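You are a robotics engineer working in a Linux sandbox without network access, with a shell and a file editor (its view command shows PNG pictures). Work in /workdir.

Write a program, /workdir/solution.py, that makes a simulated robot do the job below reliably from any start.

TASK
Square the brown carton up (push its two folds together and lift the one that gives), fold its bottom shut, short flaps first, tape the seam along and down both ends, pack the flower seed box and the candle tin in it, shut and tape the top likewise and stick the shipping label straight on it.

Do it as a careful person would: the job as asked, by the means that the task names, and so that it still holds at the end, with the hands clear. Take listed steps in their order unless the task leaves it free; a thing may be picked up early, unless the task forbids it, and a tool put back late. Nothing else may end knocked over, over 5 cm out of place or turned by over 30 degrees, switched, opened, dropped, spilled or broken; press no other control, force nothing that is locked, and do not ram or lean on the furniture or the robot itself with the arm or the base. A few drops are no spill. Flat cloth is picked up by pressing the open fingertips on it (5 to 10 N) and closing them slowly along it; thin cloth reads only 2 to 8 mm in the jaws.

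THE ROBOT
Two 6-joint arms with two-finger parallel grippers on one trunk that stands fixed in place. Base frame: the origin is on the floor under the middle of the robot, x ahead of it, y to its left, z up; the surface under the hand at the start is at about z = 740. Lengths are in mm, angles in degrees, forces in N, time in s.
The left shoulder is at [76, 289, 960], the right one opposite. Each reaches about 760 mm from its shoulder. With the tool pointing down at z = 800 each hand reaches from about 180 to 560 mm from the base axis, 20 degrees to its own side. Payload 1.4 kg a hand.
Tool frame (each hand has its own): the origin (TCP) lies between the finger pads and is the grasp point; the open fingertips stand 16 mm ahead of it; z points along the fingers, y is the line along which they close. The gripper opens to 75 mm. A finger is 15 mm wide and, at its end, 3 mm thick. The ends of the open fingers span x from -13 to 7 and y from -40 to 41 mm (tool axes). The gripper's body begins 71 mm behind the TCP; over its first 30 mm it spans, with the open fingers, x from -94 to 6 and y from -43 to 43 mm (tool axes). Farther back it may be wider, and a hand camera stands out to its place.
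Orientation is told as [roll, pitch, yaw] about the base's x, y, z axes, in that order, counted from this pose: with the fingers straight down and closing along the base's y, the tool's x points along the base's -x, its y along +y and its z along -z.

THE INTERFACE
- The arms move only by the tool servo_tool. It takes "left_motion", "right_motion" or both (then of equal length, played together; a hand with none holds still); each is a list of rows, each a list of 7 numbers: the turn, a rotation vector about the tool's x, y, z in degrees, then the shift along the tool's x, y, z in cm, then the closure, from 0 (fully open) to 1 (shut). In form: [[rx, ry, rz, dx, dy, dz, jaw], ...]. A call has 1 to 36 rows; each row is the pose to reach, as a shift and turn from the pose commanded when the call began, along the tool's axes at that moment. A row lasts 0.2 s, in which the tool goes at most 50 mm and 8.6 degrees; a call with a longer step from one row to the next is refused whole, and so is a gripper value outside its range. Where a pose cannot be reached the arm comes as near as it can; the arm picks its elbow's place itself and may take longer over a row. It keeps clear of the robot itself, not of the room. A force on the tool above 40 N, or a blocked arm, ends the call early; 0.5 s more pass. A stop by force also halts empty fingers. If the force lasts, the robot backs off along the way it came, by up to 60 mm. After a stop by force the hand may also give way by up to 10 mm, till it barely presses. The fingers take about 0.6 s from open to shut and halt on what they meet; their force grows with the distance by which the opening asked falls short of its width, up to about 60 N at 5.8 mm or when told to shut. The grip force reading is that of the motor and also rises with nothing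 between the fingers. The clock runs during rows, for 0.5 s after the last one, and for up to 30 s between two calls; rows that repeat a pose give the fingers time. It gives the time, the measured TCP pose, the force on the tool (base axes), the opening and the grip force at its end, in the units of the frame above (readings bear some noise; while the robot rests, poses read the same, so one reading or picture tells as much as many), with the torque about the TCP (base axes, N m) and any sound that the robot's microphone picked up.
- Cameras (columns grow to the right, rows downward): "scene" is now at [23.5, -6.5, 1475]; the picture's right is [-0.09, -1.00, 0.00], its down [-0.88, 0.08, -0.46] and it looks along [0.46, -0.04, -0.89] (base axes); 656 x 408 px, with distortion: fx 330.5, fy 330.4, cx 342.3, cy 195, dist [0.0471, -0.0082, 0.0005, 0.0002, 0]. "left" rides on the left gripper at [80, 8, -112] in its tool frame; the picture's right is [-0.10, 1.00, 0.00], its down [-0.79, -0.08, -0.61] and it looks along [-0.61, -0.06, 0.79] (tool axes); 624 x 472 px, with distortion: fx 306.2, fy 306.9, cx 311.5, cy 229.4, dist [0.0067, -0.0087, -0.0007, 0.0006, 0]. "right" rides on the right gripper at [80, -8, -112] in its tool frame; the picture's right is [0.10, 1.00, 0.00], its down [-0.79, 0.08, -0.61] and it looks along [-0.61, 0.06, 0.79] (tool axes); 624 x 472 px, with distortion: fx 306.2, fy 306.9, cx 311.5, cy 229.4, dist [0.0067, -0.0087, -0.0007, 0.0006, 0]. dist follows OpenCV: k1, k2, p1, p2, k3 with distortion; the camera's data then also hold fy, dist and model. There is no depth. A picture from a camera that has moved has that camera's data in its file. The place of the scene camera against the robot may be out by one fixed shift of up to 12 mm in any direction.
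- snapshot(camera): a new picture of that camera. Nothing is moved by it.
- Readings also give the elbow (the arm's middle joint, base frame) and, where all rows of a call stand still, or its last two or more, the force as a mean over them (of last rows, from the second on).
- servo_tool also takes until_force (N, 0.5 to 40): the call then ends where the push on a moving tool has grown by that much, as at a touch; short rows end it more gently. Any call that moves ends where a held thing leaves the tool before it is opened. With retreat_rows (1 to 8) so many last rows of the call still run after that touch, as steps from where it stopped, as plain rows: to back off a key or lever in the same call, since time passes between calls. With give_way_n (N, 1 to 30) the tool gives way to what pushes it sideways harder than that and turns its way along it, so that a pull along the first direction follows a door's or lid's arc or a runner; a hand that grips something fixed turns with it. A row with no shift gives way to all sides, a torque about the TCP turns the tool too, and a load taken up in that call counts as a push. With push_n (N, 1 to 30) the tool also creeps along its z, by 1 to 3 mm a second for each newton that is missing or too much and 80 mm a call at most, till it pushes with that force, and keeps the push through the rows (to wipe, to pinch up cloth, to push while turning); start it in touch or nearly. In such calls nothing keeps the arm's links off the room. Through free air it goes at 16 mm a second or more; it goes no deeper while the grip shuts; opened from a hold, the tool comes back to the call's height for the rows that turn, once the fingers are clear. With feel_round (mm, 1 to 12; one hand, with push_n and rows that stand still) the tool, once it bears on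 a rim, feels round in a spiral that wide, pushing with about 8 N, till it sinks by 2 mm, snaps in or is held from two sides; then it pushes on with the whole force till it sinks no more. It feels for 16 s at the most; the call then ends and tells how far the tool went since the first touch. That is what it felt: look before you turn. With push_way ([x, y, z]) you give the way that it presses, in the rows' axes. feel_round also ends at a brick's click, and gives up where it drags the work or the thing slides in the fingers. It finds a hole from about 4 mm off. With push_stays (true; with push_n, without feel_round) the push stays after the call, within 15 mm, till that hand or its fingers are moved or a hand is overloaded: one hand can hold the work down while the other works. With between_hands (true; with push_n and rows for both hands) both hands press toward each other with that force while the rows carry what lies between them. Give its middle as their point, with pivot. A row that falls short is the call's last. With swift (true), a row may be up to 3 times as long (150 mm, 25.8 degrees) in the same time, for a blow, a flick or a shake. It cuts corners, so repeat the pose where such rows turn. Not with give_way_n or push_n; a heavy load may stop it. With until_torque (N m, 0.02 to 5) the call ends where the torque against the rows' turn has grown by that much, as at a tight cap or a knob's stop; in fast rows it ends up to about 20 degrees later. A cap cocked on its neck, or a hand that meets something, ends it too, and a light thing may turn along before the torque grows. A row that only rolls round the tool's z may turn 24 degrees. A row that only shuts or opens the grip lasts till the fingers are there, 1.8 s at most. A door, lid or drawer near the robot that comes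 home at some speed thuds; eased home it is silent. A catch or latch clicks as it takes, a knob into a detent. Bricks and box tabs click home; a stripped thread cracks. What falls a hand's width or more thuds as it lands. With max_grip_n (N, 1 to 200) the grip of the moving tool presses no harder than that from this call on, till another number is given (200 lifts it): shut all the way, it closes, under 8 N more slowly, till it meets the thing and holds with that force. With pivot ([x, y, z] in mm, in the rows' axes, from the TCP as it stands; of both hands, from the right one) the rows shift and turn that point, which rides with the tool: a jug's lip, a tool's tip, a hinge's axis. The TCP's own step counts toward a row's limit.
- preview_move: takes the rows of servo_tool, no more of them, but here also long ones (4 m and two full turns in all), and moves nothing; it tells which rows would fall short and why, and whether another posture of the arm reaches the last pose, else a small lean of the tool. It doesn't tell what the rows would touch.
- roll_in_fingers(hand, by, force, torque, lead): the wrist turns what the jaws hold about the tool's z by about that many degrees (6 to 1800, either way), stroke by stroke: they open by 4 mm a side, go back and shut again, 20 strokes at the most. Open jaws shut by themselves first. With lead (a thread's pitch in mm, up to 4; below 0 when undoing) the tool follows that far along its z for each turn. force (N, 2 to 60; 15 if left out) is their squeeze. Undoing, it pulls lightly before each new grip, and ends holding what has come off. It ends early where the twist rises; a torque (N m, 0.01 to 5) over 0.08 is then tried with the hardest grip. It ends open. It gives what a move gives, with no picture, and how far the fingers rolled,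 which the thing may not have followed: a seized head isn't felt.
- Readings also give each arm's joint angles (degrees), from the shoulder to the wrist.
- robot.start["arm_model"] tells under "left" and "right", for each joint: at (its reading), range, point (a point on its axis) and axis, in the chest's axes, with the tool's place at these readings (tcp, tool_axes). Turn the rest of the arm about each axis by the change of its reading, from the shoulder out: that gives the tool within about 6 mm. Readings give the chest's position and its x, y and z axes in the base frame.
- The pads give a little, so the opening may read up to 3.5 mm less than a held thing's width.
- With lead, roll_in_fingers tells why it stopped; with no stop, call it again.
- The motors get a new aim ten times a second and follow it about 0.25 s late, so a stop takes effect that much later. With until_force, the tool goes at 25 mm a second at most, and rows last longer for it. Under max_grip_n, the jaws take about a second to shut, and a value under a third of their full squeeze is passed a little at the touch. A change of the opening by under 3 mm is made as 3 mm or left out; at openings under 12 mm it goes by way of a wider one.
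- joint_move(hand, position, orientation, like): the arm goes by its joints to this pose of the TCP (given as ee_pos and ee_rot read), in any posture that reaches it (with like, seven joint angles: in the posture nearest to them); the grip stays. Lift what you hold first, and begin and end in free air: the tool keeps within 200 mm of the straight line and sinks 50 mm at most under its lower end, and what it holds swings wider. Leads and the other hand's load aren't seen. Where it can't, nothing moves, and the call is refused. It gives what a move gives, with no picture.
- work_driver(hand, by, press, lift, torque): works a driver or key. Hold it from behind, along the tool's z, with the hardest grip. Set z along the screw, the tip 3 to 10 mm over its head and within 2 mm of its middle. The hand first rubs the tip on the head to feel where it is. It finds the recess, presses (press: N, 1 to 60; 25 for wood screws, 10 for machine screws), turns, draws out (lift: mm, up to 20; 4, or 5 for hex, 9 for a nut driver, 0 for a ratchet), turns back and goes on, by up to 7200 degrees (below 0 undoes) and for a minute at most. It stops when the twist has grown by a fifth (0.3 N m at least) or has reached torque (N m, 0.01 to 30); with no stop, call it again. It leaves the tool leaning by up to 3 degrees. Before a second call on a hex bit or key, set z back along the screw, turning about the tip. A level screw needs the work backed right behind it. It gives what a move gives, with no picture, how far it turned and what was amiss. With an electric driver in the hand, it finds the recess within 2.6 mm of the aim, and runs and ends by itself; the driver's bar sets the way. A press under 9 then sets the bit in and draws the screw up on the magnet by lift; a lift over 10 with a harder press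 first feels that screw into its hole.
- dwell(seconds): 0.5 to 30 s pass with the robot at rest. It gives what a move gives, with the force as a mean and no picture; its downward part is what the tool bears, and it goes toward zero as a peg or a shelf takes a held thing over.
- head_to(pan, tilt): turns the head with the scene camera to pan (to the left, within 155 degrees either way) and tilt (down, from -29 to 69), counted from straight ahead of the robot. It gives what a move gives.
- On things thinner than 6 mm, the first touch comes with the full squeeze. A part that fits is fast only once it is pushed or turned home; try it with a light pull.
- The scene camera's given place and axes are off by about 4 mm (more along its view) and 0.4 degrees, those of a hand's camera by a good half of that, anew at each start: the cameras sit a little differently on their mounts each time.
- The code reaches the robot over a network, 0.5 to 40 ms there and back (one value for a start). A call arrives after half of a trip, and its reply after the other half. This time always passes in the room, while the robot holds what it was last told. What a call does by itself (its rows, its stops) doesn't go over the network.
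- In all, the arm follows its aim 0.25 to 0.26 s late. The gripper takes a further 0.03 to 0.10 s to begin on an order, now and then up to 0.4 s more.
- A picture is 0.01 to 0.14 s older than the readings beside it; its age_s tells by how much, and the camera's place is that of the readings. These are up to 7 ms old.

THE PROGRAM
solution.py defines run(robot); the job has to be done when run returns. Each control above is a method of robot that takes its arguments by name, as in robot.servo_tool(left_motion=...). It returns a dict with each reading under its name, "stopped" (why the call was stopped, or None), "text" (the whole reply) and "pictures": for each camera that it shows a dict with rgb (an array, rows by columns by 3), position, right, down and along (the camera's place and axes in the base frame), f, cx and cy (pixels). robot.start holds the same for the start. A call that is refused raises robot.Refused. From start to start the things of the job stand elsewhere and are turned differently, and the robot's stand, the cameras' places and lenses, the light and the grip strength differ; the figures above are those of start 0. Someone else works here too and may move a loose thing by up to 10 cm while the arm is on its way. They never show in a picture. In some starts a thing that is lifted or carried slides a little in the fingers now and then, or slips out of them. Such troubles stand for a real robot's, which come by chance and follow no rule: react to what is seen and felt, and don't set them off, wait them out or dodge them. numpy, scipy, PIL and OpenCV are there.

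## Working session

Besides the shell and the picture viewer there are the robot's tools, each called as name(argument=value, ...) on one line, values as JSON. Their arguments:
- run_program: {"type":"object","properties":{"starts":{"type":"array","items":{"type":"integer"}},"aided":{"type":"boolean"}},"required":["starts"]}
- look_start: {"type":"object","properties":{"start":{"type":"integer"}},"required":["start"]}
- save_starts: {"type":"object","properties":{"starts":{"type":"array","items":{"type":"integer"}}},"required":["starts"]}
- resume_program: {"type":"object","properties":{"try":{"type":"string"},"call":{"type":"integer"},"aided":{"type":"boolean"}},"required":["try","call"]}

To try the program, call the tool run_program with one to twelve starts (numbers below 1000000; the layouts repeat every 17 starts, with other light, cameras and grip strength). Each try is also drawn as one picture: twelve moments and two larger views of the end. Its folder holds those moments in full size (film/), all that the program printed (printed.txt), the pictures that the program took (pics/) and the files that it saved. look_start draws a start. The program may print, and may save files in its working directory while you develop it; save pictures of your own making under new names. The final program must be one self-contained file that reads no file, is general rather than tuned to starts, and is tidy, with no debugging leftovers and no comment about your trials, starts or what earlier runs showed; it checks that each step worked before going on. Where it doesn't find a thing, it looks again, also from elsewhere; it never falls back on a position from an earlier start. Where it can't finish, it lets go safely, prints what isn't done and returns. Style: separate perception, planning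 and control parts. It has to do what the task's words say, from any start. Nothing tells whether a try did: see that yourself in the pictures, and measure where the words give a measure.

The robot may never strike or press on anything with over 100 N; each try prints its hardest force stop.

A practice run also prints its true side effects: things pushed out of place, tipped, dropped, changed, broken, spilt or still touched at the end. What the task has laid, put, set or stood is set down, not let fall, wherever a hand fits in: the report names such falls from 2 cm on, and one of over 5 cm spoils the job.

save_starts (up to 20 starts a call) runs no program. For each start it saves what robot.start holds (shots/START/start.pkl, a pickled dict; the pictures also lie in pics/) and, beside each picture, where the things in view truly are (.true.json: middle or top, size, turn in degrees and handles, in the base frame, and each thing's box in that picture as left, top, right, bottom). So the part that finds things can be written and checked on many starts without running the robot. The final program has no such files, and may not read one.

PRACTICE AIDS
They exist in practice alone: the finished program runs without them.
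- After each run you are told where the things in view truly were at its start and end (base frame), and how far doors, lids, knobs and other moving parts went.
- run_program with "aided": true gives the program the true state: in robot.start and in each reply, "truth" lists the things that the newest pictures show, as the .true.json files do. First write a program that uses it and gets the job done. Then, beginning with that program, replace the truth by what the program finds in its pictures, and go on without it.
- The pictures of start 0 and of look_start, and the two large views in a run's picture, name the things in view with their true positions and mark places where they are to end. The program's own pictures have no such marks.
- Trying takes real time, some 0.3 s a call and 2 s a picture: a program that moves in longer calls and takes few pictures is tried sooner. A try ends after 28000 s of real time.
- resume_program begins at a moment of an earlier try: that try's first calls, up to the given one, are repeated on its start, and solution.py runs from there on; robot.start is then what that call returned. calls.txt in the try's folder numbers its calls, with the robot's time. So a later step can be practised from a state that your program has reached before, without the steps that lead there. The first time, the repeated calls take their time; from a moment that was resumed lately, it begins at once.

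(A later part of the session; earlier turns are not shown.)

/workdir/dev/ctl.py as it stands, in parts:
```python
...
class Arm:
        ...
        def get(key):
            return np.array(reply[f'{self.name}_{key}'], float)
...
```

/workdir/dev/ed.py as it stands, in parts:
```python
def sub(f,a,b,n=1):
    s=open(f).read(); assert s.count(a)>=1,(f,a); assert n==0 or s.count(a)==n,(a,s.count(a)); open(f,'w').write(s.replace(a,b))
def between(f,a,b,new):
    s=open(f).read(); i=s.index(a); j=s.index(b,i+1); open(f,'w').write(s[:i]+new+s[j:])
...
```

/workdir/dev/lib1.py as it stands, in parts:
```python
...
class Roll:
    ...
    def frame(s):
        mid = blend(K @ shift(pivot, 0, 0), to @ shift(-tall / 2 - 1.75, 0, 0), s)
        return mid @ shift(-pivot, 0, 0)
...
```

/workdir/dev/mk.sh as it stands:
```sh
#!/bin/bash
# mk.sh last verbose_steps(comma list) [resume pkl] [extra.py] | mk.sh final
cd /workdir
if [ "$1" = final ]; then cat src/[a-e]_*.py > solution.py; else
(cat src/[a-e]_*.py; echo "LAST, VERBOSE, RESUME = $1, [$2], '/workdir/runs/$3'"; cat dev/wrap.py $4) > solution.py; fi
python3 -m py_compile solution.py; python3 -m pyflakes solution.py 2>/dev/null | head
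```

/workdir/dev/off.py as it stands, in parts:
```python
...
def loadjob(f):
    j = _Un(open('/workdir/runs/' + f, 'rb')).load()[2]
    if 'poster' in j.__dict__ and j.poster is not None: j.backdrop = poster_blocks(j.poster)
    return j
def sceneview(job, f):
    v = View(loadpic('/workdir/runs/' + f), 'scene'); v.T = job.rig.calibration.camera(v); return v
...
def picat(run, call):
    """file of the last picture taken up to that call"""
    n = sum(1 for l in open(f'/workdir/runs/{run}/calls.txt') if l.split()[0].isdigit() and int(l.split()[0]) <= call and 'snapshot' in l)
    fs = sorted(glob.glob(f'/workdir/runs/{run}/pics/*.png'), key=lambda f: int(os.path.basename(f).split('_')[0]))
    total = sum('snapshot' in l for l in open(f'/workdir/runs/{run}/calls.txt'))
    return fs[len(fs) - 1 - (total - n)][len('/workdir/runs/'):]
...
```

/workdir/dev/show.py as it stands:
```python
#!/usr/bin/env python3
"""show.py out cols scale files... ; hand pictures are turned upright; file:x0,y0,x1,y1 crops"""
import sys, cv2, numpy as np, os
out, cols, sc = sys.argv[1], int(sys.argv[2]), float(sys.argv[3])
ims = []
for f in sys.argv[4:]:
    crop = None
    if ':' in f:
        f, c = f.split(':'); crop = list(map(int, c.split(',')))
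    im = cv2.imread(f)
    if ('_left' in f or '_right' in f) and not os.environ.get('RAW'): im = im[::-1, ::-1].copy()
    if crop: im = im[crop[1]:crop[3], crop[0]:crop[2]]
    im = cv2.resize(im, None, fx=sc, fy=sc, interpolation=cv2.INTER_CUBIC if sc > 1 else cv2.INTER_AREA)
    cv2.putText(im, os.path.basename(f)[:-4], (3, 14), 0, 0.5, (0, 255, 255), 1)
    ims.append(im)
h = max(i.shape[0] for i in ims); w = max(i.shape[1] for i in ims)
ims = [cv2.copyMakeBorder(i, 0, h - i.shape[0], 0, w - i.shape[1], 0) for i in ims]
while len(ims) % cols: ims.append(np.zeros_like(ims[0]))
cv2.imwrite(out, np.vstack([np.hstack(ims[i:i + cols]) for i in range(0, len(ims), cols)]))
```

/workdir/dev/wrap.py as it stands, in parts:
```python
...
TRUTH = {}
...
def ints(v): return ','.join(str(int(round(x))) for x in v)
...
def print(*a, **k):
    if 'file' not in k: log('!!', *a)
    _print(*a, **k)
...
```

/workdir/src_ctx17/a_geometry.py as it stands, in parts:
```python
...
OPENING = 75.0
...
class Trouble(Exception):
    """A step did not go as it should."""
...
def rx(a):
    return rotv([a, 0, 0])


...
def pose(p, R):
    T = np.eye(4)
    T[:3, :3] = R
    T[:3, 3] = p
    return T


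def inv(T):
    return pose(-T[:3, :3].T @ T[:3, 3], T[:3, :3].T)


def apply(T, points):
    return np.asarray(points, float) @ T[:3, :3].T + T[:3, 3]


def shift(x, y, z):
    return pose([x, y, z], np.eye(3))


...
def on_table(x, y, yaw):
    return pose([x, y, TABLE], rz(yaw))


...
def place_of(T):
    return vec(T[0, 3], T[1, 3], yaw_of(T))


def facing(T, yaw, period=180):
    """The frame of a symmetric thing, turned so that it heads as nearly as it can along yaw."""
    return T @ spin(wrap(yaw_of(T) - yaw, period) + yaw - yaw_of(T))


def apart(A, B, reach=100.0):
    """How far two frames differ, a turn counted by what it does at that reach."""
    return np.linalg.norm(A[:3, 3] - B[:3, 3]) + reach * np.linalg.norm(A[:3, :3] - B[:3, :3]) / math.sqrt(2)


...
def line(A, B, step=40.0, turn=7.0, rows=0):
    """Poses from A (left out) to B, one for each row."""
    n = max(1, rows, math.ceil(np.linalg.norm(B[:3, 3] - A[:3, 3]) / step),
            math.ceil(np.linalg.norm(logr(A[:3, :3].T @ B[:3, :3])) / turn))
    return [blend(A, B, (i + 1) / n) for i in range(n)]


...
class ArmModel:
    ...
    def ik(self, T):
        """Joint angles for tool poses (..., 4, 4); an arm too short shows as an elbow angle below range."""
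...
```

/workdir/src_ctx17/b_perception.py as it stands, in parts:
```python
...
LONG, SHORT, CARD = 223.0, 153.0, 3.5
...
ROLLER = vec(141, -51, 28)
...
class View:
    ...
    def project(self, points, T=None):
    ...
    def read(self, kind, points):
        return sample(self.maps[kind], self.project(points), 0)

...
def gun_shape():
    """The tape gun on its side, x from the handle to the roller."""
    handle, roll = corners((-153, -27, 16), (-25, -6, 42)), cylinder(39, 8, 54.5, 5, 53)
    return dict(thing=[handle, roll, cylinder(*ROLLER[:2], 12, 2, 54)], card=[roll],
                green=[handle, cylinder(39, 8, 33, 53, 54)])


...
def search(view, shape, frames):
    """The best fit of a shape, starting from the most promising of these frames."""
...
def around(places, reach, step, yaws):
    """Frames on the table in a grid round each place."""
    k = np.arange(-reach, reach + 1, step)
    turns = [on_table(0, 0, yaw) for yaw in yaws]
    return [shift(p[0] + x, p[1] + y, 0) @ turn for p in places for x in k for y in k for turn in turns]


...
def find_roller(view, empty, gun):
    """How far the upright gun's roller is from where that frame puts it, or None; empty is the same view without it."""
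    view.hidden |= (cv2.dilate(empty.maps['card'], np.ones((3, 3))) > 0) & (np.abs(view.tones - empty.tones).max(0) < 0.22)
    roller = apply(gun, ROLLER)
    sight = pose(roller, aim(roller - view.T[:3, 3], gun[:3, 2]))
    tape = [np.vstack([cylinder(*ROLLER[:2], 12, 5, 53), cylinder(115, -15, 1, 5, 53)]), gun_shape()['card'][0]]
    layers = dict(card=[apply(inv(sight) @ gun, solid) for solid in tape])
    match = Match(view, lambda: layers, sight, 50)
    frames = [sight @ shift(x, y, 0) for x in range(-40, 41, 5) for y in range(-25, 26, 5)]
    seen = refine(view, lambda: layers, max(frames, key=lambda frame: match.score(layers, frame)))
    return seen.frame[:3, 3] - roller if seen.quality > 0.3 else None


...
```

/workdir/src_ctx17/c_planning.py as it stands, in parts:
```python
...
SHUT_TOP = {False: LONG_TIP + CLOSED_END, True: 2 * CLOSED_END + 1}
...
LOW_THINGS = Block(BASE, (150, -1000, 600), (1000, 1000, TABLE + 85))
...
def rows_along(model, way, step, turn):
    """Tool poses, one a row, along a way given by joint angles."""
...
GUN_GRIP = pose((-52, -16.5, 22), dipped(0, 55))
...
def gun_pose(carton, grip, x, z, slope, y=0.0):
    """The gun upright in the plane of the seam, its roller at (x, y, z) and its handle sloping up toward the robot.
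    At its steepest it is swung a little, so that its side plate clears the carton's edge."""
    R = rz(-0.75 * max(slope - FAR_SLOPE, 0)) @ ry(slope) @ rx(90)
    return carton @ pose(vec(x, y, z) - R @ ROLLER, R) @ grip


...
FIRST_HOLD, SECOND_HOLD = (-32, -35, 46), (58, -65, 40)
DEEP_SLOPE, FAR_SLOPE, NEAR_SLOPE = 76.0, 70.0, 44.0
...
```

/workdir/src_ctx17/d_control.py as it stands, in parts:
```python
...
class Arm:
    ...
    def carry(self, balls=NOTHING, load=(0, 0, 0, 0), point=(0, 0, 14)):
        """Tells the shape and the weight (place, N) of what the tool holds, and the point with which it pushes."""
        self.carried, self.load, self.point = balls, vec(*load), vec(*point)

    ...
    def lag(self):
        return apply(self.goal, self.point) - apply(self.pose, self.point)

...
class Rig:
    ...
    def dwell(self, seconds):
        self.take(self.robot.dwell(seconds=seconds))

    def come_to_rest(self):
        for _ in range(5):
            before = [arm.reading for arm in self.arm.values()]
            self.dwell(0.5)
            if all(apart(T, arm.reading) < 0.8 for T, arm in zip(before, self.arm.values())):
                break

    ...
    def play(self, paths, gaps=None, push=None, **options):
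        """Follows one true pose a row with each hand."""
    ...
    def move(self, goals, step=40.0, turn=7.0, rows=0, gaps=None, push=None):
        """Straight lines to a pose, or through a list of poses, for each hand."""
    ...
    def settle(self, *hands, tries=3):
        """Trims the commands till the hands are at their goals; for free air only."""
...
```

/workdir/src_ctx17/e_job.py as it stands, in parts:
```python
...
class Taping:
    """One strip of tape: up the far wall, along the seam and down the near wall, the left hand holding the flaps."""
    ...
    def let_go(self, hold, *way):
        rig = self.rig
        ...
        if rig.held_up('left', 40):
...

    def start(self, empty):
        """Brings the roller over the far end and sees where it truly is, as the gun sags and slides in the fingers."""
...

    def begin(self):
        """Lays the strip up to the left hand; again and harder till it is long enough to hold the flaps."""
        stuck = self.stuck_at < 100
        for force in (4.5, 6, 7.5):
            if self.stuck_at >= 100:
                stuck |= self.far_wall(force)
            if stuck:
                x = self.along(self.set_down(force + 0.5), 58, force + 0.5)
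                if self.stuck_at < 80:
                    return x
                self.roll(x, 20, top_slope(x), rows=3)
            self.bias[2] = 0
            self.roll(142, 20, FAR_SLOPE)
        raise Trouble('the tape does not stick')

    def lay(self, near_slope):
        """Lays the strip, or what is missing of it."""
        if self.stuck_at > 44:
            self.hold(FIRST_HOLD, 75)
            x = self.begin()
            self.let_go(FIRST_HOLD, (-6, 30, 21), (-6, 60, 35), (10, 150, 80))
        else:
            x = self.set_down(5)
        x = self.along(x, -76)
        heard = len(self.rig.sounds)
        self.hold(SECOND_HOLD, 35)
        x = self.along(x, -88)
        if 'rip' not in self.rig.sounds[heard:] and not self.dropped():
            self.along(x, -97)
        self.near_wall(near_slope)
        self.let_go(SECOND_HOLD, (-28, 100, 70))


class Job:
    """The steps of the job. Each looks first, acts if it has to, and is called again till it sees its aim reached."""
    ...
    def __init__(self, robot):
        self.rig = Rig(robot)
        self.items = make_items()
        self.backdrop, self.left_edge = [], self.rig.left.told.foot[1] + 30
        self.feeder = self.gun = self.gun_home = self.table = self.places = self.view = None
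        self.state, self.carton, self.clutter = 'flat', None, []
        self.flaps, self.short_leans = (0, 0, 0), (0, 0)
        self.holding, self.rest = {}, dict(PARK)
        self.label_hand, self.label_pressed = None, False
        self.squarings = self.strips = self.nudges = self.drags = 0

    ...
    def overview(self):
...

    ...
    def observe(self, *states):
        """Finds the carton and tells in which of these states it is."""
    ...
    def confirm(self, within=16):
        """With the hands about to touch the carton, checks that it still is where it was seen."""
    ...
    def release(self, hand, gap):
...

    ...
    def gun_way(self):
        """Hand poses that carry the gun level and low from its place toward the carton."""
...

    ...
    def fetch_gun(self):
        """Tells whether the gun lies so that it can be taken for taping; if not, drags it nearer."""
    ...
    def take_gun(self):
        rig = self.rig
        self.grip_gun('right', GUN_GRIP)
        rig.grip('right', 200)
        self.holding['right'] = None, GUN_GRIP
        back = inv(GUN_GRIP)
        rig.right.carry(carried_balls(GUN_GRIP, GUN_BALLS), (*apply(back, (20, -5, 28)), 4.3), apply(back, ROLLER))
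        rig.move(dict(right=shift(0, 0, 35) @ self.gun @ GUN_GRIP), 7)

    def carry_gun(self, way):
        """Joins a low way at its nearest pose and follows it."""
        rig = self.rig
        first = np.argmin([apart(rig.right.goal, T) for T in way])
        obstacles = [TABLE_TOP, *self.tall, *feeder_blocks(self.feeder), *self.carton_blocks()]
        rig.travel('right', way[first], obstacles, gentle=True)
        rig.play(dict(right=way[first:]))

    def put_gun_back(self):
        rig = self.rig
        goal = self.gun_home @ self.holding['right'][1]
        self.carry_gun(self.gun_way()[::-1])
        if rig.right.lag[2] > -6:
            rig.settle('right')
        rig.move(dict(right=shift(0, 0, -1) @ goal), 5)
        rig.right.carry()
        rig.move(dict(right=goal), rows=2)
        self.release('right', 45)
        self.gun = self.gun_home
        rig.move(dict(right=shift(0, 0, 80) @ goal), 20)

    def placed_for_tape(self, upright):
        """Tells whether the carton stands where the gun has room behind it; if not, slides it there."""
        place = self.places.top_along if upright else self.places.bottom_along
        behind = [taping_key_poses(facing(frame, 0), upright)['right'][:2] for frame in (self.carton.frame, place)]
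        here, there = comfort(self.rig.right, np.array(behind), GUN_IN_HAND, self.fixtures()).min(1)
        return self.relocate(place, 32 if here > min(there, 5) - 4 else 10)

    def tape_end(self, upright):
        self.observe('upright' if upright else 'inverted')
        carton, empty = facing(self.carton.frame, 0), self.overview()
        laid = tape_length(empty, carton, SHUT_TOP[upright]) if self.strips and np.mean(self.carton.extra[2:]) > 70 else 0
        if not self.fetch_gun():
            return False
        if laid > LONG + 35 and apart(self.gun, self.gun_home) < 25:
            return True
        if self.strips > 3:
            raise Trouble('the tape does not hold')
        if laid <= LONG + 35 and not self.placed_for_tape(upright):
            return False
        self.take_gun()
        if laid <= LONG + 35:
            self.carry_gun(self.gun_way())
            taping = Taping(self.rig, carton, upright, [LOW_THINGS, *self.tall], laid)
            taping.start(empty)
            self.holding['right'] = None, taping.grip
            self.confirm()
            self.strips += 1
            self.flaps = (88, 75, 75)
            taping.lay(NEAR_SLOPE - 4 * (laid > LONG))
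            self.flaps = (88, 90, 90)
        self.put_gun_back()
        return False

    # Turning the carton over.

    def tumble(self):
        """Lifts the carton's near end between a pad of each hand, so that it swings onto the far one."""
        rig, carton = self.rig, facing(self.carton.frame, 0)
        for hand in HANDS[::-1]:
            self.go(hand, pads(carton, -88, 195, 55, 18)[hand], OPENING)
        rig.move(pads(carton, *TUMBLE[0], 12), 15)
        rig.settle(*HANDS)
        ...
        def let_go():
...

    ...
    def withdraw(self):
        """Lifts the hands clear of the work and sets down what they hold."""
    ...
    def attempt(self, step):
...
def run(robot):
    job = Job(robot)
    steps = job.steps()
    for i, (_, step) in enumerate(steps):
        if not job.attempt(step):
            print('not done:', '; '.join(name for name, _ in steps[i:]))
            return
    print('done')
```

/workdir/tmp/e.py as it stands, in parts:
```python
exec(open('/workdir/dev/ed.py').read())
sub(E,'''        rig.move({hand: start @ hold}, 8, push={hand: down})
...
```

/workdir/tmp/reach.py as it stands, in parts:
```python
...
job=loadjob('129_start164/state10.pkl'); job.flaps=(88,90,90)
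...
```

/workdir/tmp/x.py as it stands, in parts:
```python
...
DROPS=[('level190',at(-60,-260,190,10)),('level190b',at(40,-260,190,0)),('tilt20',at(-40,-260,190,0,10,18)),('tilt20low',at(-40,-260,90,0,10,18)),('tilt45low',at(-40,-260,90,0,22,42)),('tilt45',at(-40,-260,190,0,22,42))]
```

View /workdir/tmp/a.png

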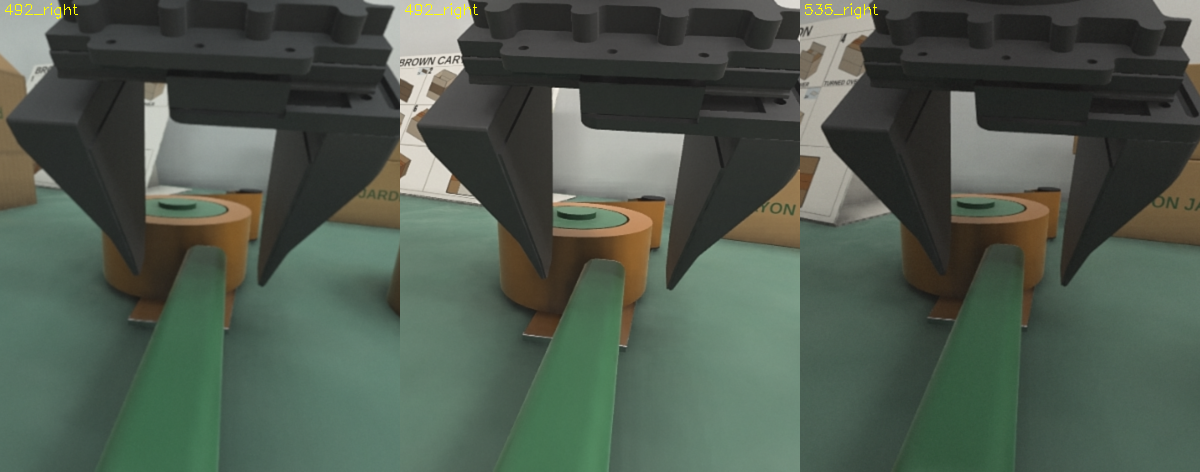

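```bash
cd /workdir && python3 - <<'E'
exec(open('dev/ed.py').read())
sub(B,"""    return seen.frame[:3, 3] - roller if seen.quality > 0.3 else None""","""    return seen.frame[:3, 3] - roller if seen.quality > 0.3 and apart(seen.frame, sight, 0) < 35 else None""")
sub(E,"""    def begin(self):
        \"\"\"Lays the strip up""","""    def level_off(self):
        \"\"\"Turns the gun level about its roller as it leaves the carton.\"\"\"
        roller = inv(self.grip) @ shift(*ROLLER)
        beside = on_table(400, self.carton[1, 3] - 200, 0) @ shift(*ROLLER + (self.top + 25) * Z)
        self.rig.play(dict(right=[T @ inv(roller) for T in line(self.rig.right.goal @ roller, beside, 25, 5)]))

    def begin(self):
        \"\"\"Lays the strip up""")
sub(E,"""        self.let_go(SECOND_HOLD, (-28, 100, 70))
""","""        self.let_go(SECOND_HOLD, (-28, 100, 70))
        self.level_off()
""")
sub(E,"""        rig.move(dict(right=shift(0, 0, 35) @ self.gun @ GUN_GRIP), 7)
""","""        rig.move(dict(right=shift(0, 0, 35) @ self.gun @ GUN_GRIP), 7)
        rig.come_to_rest()
        if rig.right.lag[2] < -10:
            self.set_gun_down(self.gun)
            raise Trouble('the tape gun turns in the fingers')

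    def set_gun_down(self, frame):
        rig, goal = self.rig, frame @ self.holding['right'][1]
        rig.move(dict(right=shift(0, 0, -1) @ goal), 5)
        rig.right.carry()
        rig.move(dict(right=goal), rows=2)
        self.release('right', 45)
        self.gun = frame
        rig.move(dict(right=shift(0, 0, 80) @ goal), 20)
""")
between(E,"    def put_gun_back(self):","    def placed_for_tape",'''    def put_gun_back(self):
        self.carry_gun(self.gun_way()[::-1])
        if self.rig.right.lag[2] > -6:
            self.rig.settle('right')
        self.set_gun_down(self.gun_home)

    def stow_gun(self):
        """Tells whether the gun lies in its place; if not, brings it there."""
        if self.fetch_gun():
            if apart(self.gun, self.gun_home) < 25:
                return True
            self.take_gun()
            self.put_gun_back()
        return False

''')
between(E,"        if not self.fetch_gun():\n            return False\n        if laid > LONG + 35 and","    # Turning the carton over.",'''        if laid > LONG + 35:
            self.gun_stowed = self.attempt(self.stow_gun)
            return True
        if self.strips > 3:
            raise Trouble('the tape does not hold')
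        if not self.fetch_gun() or not self.placed_for_tape(upright):
            return False
        self.take_gun()
        self.carry_gun(self.gun_way())
        taping = Taping(self.rig, carton, upright, [LOW_THINGS, *self.tall], laid)
        taping.start(empty)
        self.holding['right'] = None, taping.grip
        self.confirm()
        self.strips += 1
        self.flaps = (88, 75, 75)
        taping.lay(NEAR_SLOPE - 4 * (laid > LONG))
        self.flaps = (88, 90, 90)
        self.put_gun_back()
        return False

''')
sub(E,"self.label_hand, self.label_pressed = None, False","self.label_hand, self.label_pressed, self.gun_stowed = None, False, True")
sub(E,"""    print('done')""","""    print('done' if job.gun_stowed else 'done, but the tape gun is not back in its place')""")
E
cat dev/ed.py; grep -n "strips" src/e_job.py; sed -n '/def stow_gun/,/def tumble/p' src/e_job.py | head -24; sed -n '/def survey/,/def fetch(/p' src/e_job.py
```

```text
def sub(f,a,b,n=1):
    s=open(f).read(); assert s.count(a)>=1,(f,a); assert n==0 or s.count(a)==n,(a,s.count(a)); open(f,'w').write(s.replace(a,b))
def between(f,a,b,new):
    s=open(f).read(); i=s.index(a); j=s.index(b,i+1); open(f,'w').write(s[:i]+new+s[j:])
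A,B,C,D,E=['/workdir/src/'+x for x in ('a_geometry.py','b_perception.py','c_planning.py','d_control.py','e_job.py')]
W='/workdir/dev/wrap.py'
241:        self.squarings = self.strips = self.nudges = self.drags = 0
726:            self.short_leans, self.strips = (0, 0), 0
851:        laid = tape_length(empty, carton, SHUT_TOP[upright]) if self.strips and np.mean(self.carton.extra[2:]) > 70 else 0
855:        if self.strips > 3:
865:        self.strips += 1
    def stow_gun(self):
        """Tells whether the gun lies in its place; if not, brings it there."""
        if self.fetch_gun():
            if apart(self.gun, self.gun_home) < 25:
                return True
            self.take_gun()
            self.put_gun_back()
        return False

    def placed_for_tape(self, upright):
        """Tells whether the carton stands where the gun has room behind it; if not, slides it there."""
        place = self.places.top_along if upright else self.places.bottom_along
        behind = [taping_key_poses(facing(frame, 0), upright)['right'][:2] for frame in (self.carton.frame, place)]
        here, there = comfort(self.rig.right, np.array(behind), GUN_IN_HAND, self.fixtures()).min(1)
        return self.relocate(place, 32 if here > min(there, 5) - 4 else 10)

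    def tape_end(self, upright):
        self.observe('upright' if upright else 'inverted')
        carton, empty = facing(self.carton.frame, 0), self.overview()
        laid = tape_length(empty, carton, SHUT_TOP[upright]) if self.strips and np.mean(self.carton.extra[2:]) > 70 else 0
        if laid > LONG + 35:
            self.gun_stowed = self.attempt(self.stow_gun)
            return True
        if self.strips > 3:
    def survey(self):
        self.rig.robot.head_to(pan=self.HEAD[0], tilt=self.HEAD[1])
        self.observe('flat')
        self.find_surroundings()
        return True

    def find_surroundings(self):
        with suppress(Trouble):
            self.backdrop = poster_blocks(self.find('poster', find_poster, 0.35).frame)
        self.left_edge = max(self.left_edge, find_left_edge(self.overview()))
        rolls = (find_spare_roll(self.overview()), 55, 0.4), (find_printer_roll(self.overview()), 85, 0.6)
        self.clutter = [block for roll, height, least in rolls if roll.quality > least for block in roll_blocks(roll.frame, height)]

    def calibrate(self):
        rig = self.rig
        self.observe('flat')
        before, views = self.carton.frame, []
        for hand in HANDS:
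            for goal in viewing_poses(rig.arm[hand], apply(before, (75, 0, 10)), [*self.in_transit(), *BODY], 5):
                try:
                    rig.travel(hand, goal, self.in_transit(), OPENING)
                except OutOfReach:
                    continue
                views.append(rig.look(hand))
            self.park()
        self.observe('flat')
        if apart(self.carton.frame, before) > 4:
            raise Trouble('the carton has been moved')
        calibration, agreeing = rig.calibration.extended([self.overview(), *views], before)
        if min(agreeing.count(hand) for hand in HANDS) < 3:
            raise Trouble('the pictures of the carton do not agree')
        rig.calibration = calibration
        for arm in rig.arm.values():
            arm.calibrate(calibration)
        self.view.T = calibration.camera(self.view)
        return True

    def plan_places(self):
        self.observe('flat')
        self.feeder = self.find('shipping label', find_feeder, 0.6).frame
        self.gun = self.find('tape gun', find_gun).frame
        for item in self.items:
            item.frame = self.find(item.name, item.find).frame
        self.find_surroundings()
        loose = [apply(item.frame, item.shape()['thing'][0]) for item in self.items]
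        self.table = TableMap(self.overview(), [apply(self.carton.frame, flat_shape()['card'][0]), *loose], feeder_blocks(self.feeder)[1])
        self.places = Places(self.rig.arm, self.table, self.fixtures(), self.items)
        return True

    # The two things to be packed.

    def best_grip(self, hand, item, leans, rolls):
        """The best grip with the opening of the jaws for it, and its comfort."""
        grips = item.grips(leans, rolls)
        options = [[item.frame @ grip, item.frame @ above(grip)] for grip, _, _ in grips]
        obstacles = [TABLE_TOP, *self.at_table(item), *(self.carton_blocks() if self.state != 'flat' else [])]
        costs = [0.05 * lean + 0.3 * abs(roll) + 5 * item.failures_with(grip) for grip, lean, roll in grips]
        for gap in (OPENING, item.size[1] + 15):
            best, ease = best_of(self.rig.arm[hand], options, costs, gap, obstacles)
            if ease > 5:
                break
        return (grips[best][0], gap), ease

    def pick(self, hand, item, grip, gap):
        rig = self.rig
        item.tried.append(item.frame @ grip)
        item.frame = self.reach_for(hand, item.name, item.shape, item.frame, above(grip), grip, gap)
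        if abs(rig.grip(hand, item.force) - item.size[1] + 1.5) > 6:
            raise Trouble(f'the {item.name} is not between the fingers')
        self.holding[hand], item.tried = (item, grip), []
        rig.arm[hand].carry(carried_balls(grip, item.balls()))
        rig.move({hand: shift(0, 0, 100) @ item.frame @ grip}, 15)

    def release(self, hand, gap):
        self.rig.jaws(hand, gap, 5)
        self.rig.arm[hand].carry()
        del self.holding[hand]

    def free_spot(self, hand, item, grip):
        """A frame where this grip can set the thing down and the left hand take it again; for that hand, out of the way."""
        taken = [*self.carton_blocks(), *(other.block() for other in self.items if other is not item and not other.packed)]
        least, liked = (self.places.busy_to + 25, (360, 220)) if hand == 'left' else (-40, (380, 60))
        spots = [vec(x, y, TABLE) for x in range(240, 541, 20) for y in np.arange(least, 420, 20)]
        spots = [p for p in spots if min(block.distance(p) for block in taken) > 75]
        spots = sorted(spots, key=lambda p: 0.1 * math.dist(p[:2], liked) - min(self.table.room(p[None])[0], 60))[:40]
        frames = np.array([on_table(p[0], p[1], yaw) for p in spots for yaw in range(-180, 180, 20)])
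        obstacles, balls = [TABLE_TOP, *self.fixtures(), *taken], hand_balls(OPENING)
        down = comfort(self.rig.arm[hand], frames @ grip, balls, obstacles)
        later_grips = item.grips([item.lean], [0])[::3 if len(item.headings) > 2 else 1]
        again = np.max([comfort(self.rig.left, frames @ later, balls, obstacles) for later, _, _ in later_grips], 0)
        room = np.minimum(self.table.room(frames[:, :3, 3]), 60)
        return frames[np.argmax(2 * np.minimum(down, 10) + 2 * np.minimum(again, 10) + 0.5 * room - 0.002 * np.arange(len(frames)))]

    def put_down(self, hand):
        rig = self.rig
        item, grip = self.holding[hand]
        spot = self.free_spot(hand, item, grip)
        self.go(hand, shift(0, 0, 90) @ spot @ grip, gentle=True)
        rig.move({hand: shift(0, 0, 15) @ spot @ grip}, 15)
        rig.settle(hand)
        rig.move({hand: shift(0, 0, -1) @ spot @ grip}, 5)
        self.release(hand, OPENING)
        item.frame = spot
        rig.move({hand: shift(0, 0, 80) @ spot @ grip}, 20)

    def move_item(self, item):
        choices = {hand: self.best_grip(hand, item, range(0, 51, 10), (0, -10, 10, -20, 20)) for hand in HANDS}
        hand = 'left' if choices['left'][1] > min(choices['right'][1], 4) - 1 else 'right'
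        self.pick(hand, item, *choices[hand][0])
        self.put_down(hand)

    def set_aside(self, item):
        item.frame = self.find(item.name, item.find).frame
        if item.frame[1, 3] > self.places.busy_to and self.best_grip('left', item, [item.lean], [0])[1] > 5:
            return True
        self.move_item(item)
        return False

    def pack(self, item):
        rig = self.rig
        self.observe('upright')
        if item.packed:
            seen = item.find(self.overview())
            inside = seen.frame is None or np.all(np.abs(apply(inv(self.carton.frame), seen.frame[:3, 3])[:2]) < (125, 100))
            item.packed = inside or seen.quality < 0.5
            return item.packed
        if not self.relocate(self.places.top_across):
            return False
        item.frame = self.find(item.name, item.find).frame
        grip, ease = self.best_grip('left', item, [item.lean], [0])
        if ease < 2:
            self.move_item(item)
            return False
        self.pick('left', item, *grip)
        way = [reach_in(facing(self.carton.frame, -90), *point) for point in item.way]
        self.go('left', way[0], gentle=True)
        rig.settle('left')
        self.confirm()
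        for goal in way[1:]:
            rig.move(dict(left=goal), 10, 3)
            if rig.held_up('left', 18):
                raise Trouble(f'the {item.name} does not go in')
        self.release('left', item.size[1] + 7)
        item.packed = True
        rig.move(dict(left=way[-2::-1]), 12, 3)
        return False

    # From a flat carton to a tube that stands bottom up.

    def ready_to_square(self, frame):
        room = comfort(self.rig.right, lift_pose(frame, 275, 0), hand_balls(7), self.at_table())
        return apart(frame, self.places.flat, 200) < (32 if room > 1 else 12)

    def fetch(self):
```

```bash
cd /workdir && cat > tmp/plate.py <<'E'
exec(open('/workdir/dev/off.py').read())
run='129_start170'; job=loadjob(run+'/state10.pkl')
FLIP=pose((0,-33,56),rx(180))
def flipped():
    s=gun_shape(); s['green']=s['green'][:1]
    return {k:[apply(FLIP,x) for x in v] for k,v in s.items()}
v=sceneview(job,picat(run,609))
def plan(v,G,z):
    xs,ys=np.meshgrid(np.arange(-170,180,.33),np.arange(70,-110,-.33))
    P=apply(G,np.stack([xs,ys,0*xs+z],-1).reshape(-1,3)); px=v.project(P).reshape(*xs.shape,2).astype(np.float32)
    im=cv2.remap(v.rgb,px[...,0],px[...,1],cv2.INTER_CUBIC)
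    for x in range(-150,180,50):
        for y in range(-100,70,50): cv2.circle(im,(int((x+170)/.33),int((70-y)/.33)),3,(255,0,0) if x or y else (0,0,255),-1)
    return im
s=search(v,flipped,around([(257,216)],40,10,range(-80,-30,6))); print(place_of(s.frame),s.quality)
j2=loadjob('129_start163/state10.pkl'); v2=sceneview(j2,picat('129_start163',597))
s2=search(v2,flipped,around([(650,-350)],100,10,range(-130,-50,6))); print(place_of(s2.frame),s2.quality)
j3=loadjob('129_start174/state15.pkl'); v3=sceneview(j3,picat('129_start174',1165))
s3=search(v3,flipped,around([(680,-150)],60,10,range(-130,-50,6))); print(place_of(s3.frame),s3.quality)
cv2.imwrite('tmp/a.png',np.vstack([plan(v,s.frame,55),plan(v2,s2.frame,55)])[::1,:,::-1])
E
python3 tmp/plate.py
```

```text
[283.7 230.7 -59. ] 0.5347130266872692
[ 697.4 -367.9  -85.7] 0.49023541738632315
[ 726.5 -171.1  -97.2] 0.47643269252966014
```

View /workdir/tmp/a.png

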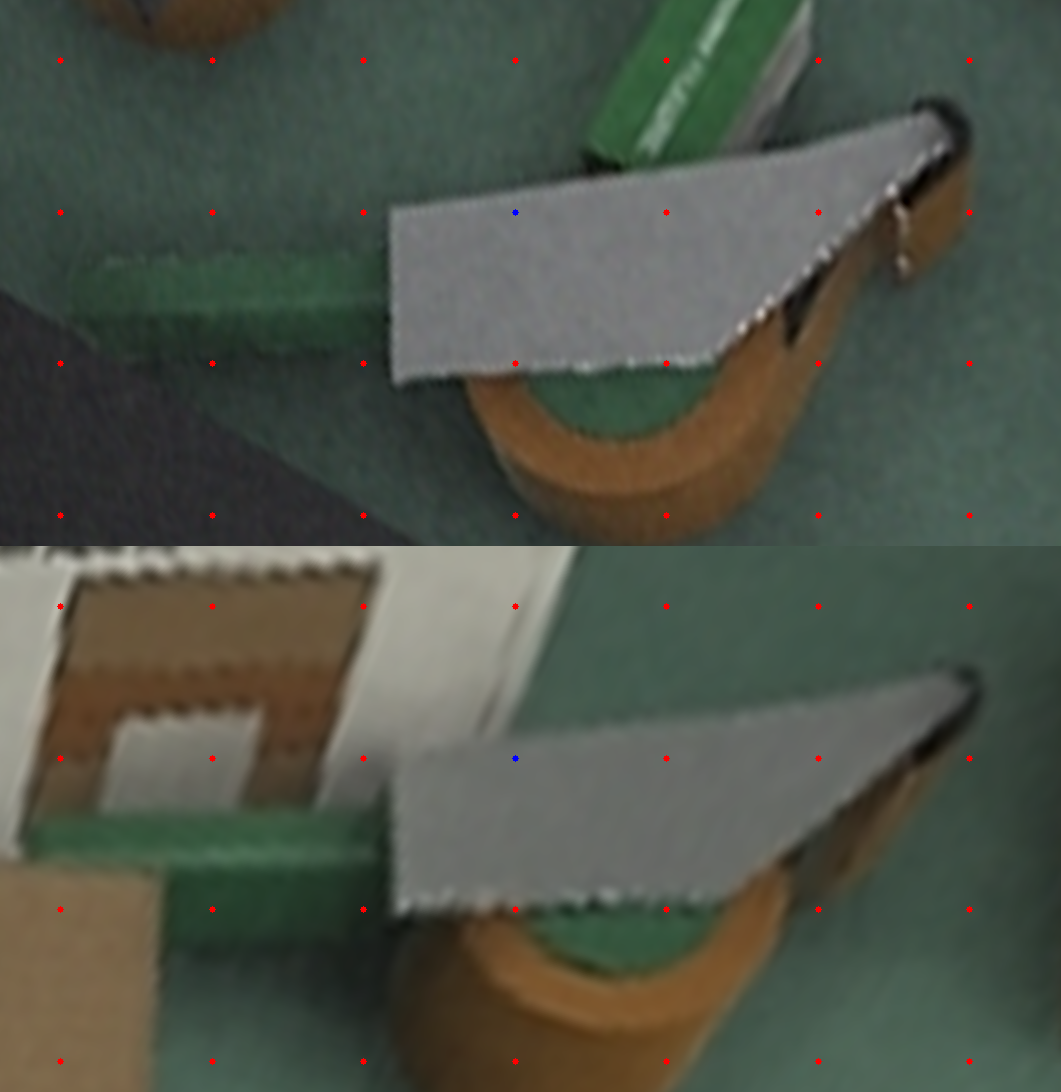

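```bash
cd /workdir; cat > dev/x_drop.py <<'E'
def drop_test(self, upright=False):
    rig = self.rig
    self.observe('upright' if upright else 'inverted'); carton = facing(self.carton.frame, 0); top = SHUT_TOP[upright]
    for kind, share in DROPS:
        if not self.attempt(self.fetch_gun): return True
        self.observe(self.state); carton = facing(self.carton.frame, 0)
        self.take_gun(); self.carry_gun(self.gun_way())
        arm = rig.right
        if kind == 'out':
            rows = rows_along(arm.model, np.array([arm.model.ik(arm.goal), arm.model.ik(gun_pose(carton, GUN_GRIP, 150, top + 25, 62))]), 25, 5)
        else:
            roller = inv(GUN_GRIP) @ shift(*ROLLER)
            beside = on_table(400, carton[1, 3] - 200, 0) @ shift(*ROLLER + (top + 25) * Z)
            rows = [T @ inv(roller) for T in line(gun_pose(carton, GUN_GRIP, -150, top + 35, 56) @ roller, beside, 25, 5)]
            rig.move(dict(right=rows[-1]), 25); rig.play(dict(right=rows[::-1]))
        n = int(share * len(rows)); arm.gripping = False
        rig.play(dict(right=rows[:n + 3]), dict(right=[0] * n + [25] * 3)); rig.dwell(1.5)
        self.release('right', OPENING)
        G = rows[n] @ inv(GUN_GRIP)
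        self.withdraw(); TRUTH.pop('green tape gun', None); v = self.overview()
        t = TRUTH.get('green tape gun')
        cv2.imwrite(f'drop_{kind}{share}.png', v.rgb[..., ::-1])
        print(kind, share, 'from', ints(apply(G, (0, 0, 28))), 'tilt', round(np.degrees(np.arccos(G[2, 2]))), '->', t and (ints(t['centre']), round(t['yaw']), t.get('tilt')))
    self.attempt(self.fetch_gun)
    return True
Job.tape_end = Job.turn_over = drop_test
E
cat dev/x_drop.py > tmp/x.py; echo "DROPS=[('out',.35),('out',.45),('out',.55),('out',.7),('out',.85)]" >> tmp/x.py; dev/mk.sh 11 "" 129_start164/state10.pkl tmp/x.py
```

```text
(no output)
```

resume_program(try="129_start164", call=484, aided=true)

```text
start 164: the program ran to its end; ended at 675 s after 132 calls; force stops 0; side effects: none; picture: runs/131_start164/film.png
truly, at the start (base frame, mm): brown carton middle [413.0, -253.0, 742.0], turned -72.0 degrees; flower seed box middle [419.0, -30.0, 760.0], turned -161.0 degrees; brown carton inside top [371.0, -267.0, 818.0], turned -72.0 degrees; candle tin middle [368.0, 119.0, 761.0], turned -63.0 degrees; shipping label middle [528.0, 145.0, 815.0], turned -112.0 degrees; brown carton left wall middle [402.0, -220.0, 748.0], turned to 2.0 degrees (shut 90.0, open 0.0); brown carton left bottom flap middle [321.0, -247.0, 748.0], turned to 0.0 degrees (shut 90.0, open 0.0); brown carton front bottom flap middle [329.0, -281.0, 742.0], turned to 0.0 degrees (shut 90.0, open 0.0); brown carton left top flap middle [482.0, -193.0, 748.0], turned to 0.0 degrees (shut 90.0, open 0.0); brown carton front top flap middle [497.0, -225.0, 742.0], turned to 0.0 degrees (shut 90.0, open 0.0); spare tape roll middle [435.0, 305.0, 764.0], turned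 -90.0 degrees; brown carton back wall middle [460.0, -395.0, 751.0], turned to 178.0 degrees (shut 90.0, open 0.0); brown carton back bottom flap middle [376.0, -424.0, 751.0], turned to 0.0 degrees (shut 90.0, open 0.0); brown carton back top flap middle [545.0, -367.0, 751.0], turned to 0.0 degrees (shut 90.0, open 0.0); label feeder middle [552.0, 136.0, 777.0], turned -112.0 degrees; spare printer roll middle [655.0, 275.0, 780.0], turned -90.0 degrees
truly, at the end (base frame, mm): brown carton middle [373.0, -10.0, 866.0], turned -163.0 degrees; flower seed box middle [340.0, 241.0, 760.0], turned 81.0 degrees; brown carton inside top [396.0, -83.0, 911.0], turned -163.0 degrees; candle tin middle [305.0, 357.0, 761.0], turned -89.0 degrees; shipping label middle [528.0, 145.0, 815.0], turned -112.0 degrees; spare tape roll middle [435.0, 305.0, 764.0], turned -90.0 degrees; brown carton front bottom flap middle [382.0, -36.0, 943.0], turned to 47.4 degrees (shut 90.0, open 0.0); brown carton front top flap middle [374.0, -10.0, 778.0], turned to 0.8 degrees (shut 90.0, open 0.0); brown carton right bottom flap middle [323.0, -107.0, 914.0], turned to 88.8 degrees (shut 90.0, open 0.0); brown carton right wall middle [286.0, -116.0, 866.0], turned to 87.4 degrees (shut 90.0, open 0.0); label feeder middle [552.0, 136.0, 777.0], turned -112.0 degrees; brown carton back bottom flap middle [403.0, -129.0, 940.0], turned to 53.1 degrees (shut 90.0, open 0.0); brown carton left bottom flap middle [463.0, -61.0, 914.0], turned to 88.6 degrees (shut 90.0, open 0.0)
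truly, parts that move: brown carton left wall turns from 90 (shut) to 0 (open) degrees: 2 at the start, 2 to 2 on the way, 2 at the end; brown carton left bottom flap turns from 90 (shut) to 0 (open) degrees: 0 at the start, 0 to 88.7 on the way, 88.6 at the end; brown carton front bottom flap turns from 90 (shut) to 0 (open) degrees: 0 at the start, 0 to 47.6 on the way, 47.4 at the end; brown carton left top flap turns from 90 (shut) to 0 (open) degrees: 0 at the start, 0 to 0 on the way, -0 at the end; brown carton front top flap turns from 90 (shut) to 0 (open) degrees: 0 at the start, 0 to 0.8 on the way, 0.8 at the end; brown carton back wall turns from 90 (shut) to 0 (open) degrees: 178 at the start, 92.6 to 178 on the way, 92.6 at the end; brown carton back bottom flap turns from 90 (shut) to 0 (open) degrees: 0 at the start, 0 to 53.2 on the way, 53.1 at the end; brown carton back top flap turns from 90 (shut) to 0 (open) degrees: 0 at the start, 0 to 1.9 on the way, 1 at the end
[10:484] out 0.35 from 498,-329,883 tilt 31 -> ('498,-314,769', -13, 0)
out 0.45 from 537,-289,931 tilt 47 -> None
trouble: the tape gun is not to be seen
trouble: the tape gun is not to be seen
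trouble: the tape gun is not to be seen
trouble: the tape gun is not to be seen
trouble: the tape gun is not to be seen
end [616, 674.8]
```

```bash
cd /workdir && python3 dev/show.py tmp/a.png 1 2.5 runs/131_start164/drop_out0.45.png:220,60,560,300
```

```text
(no output)
```

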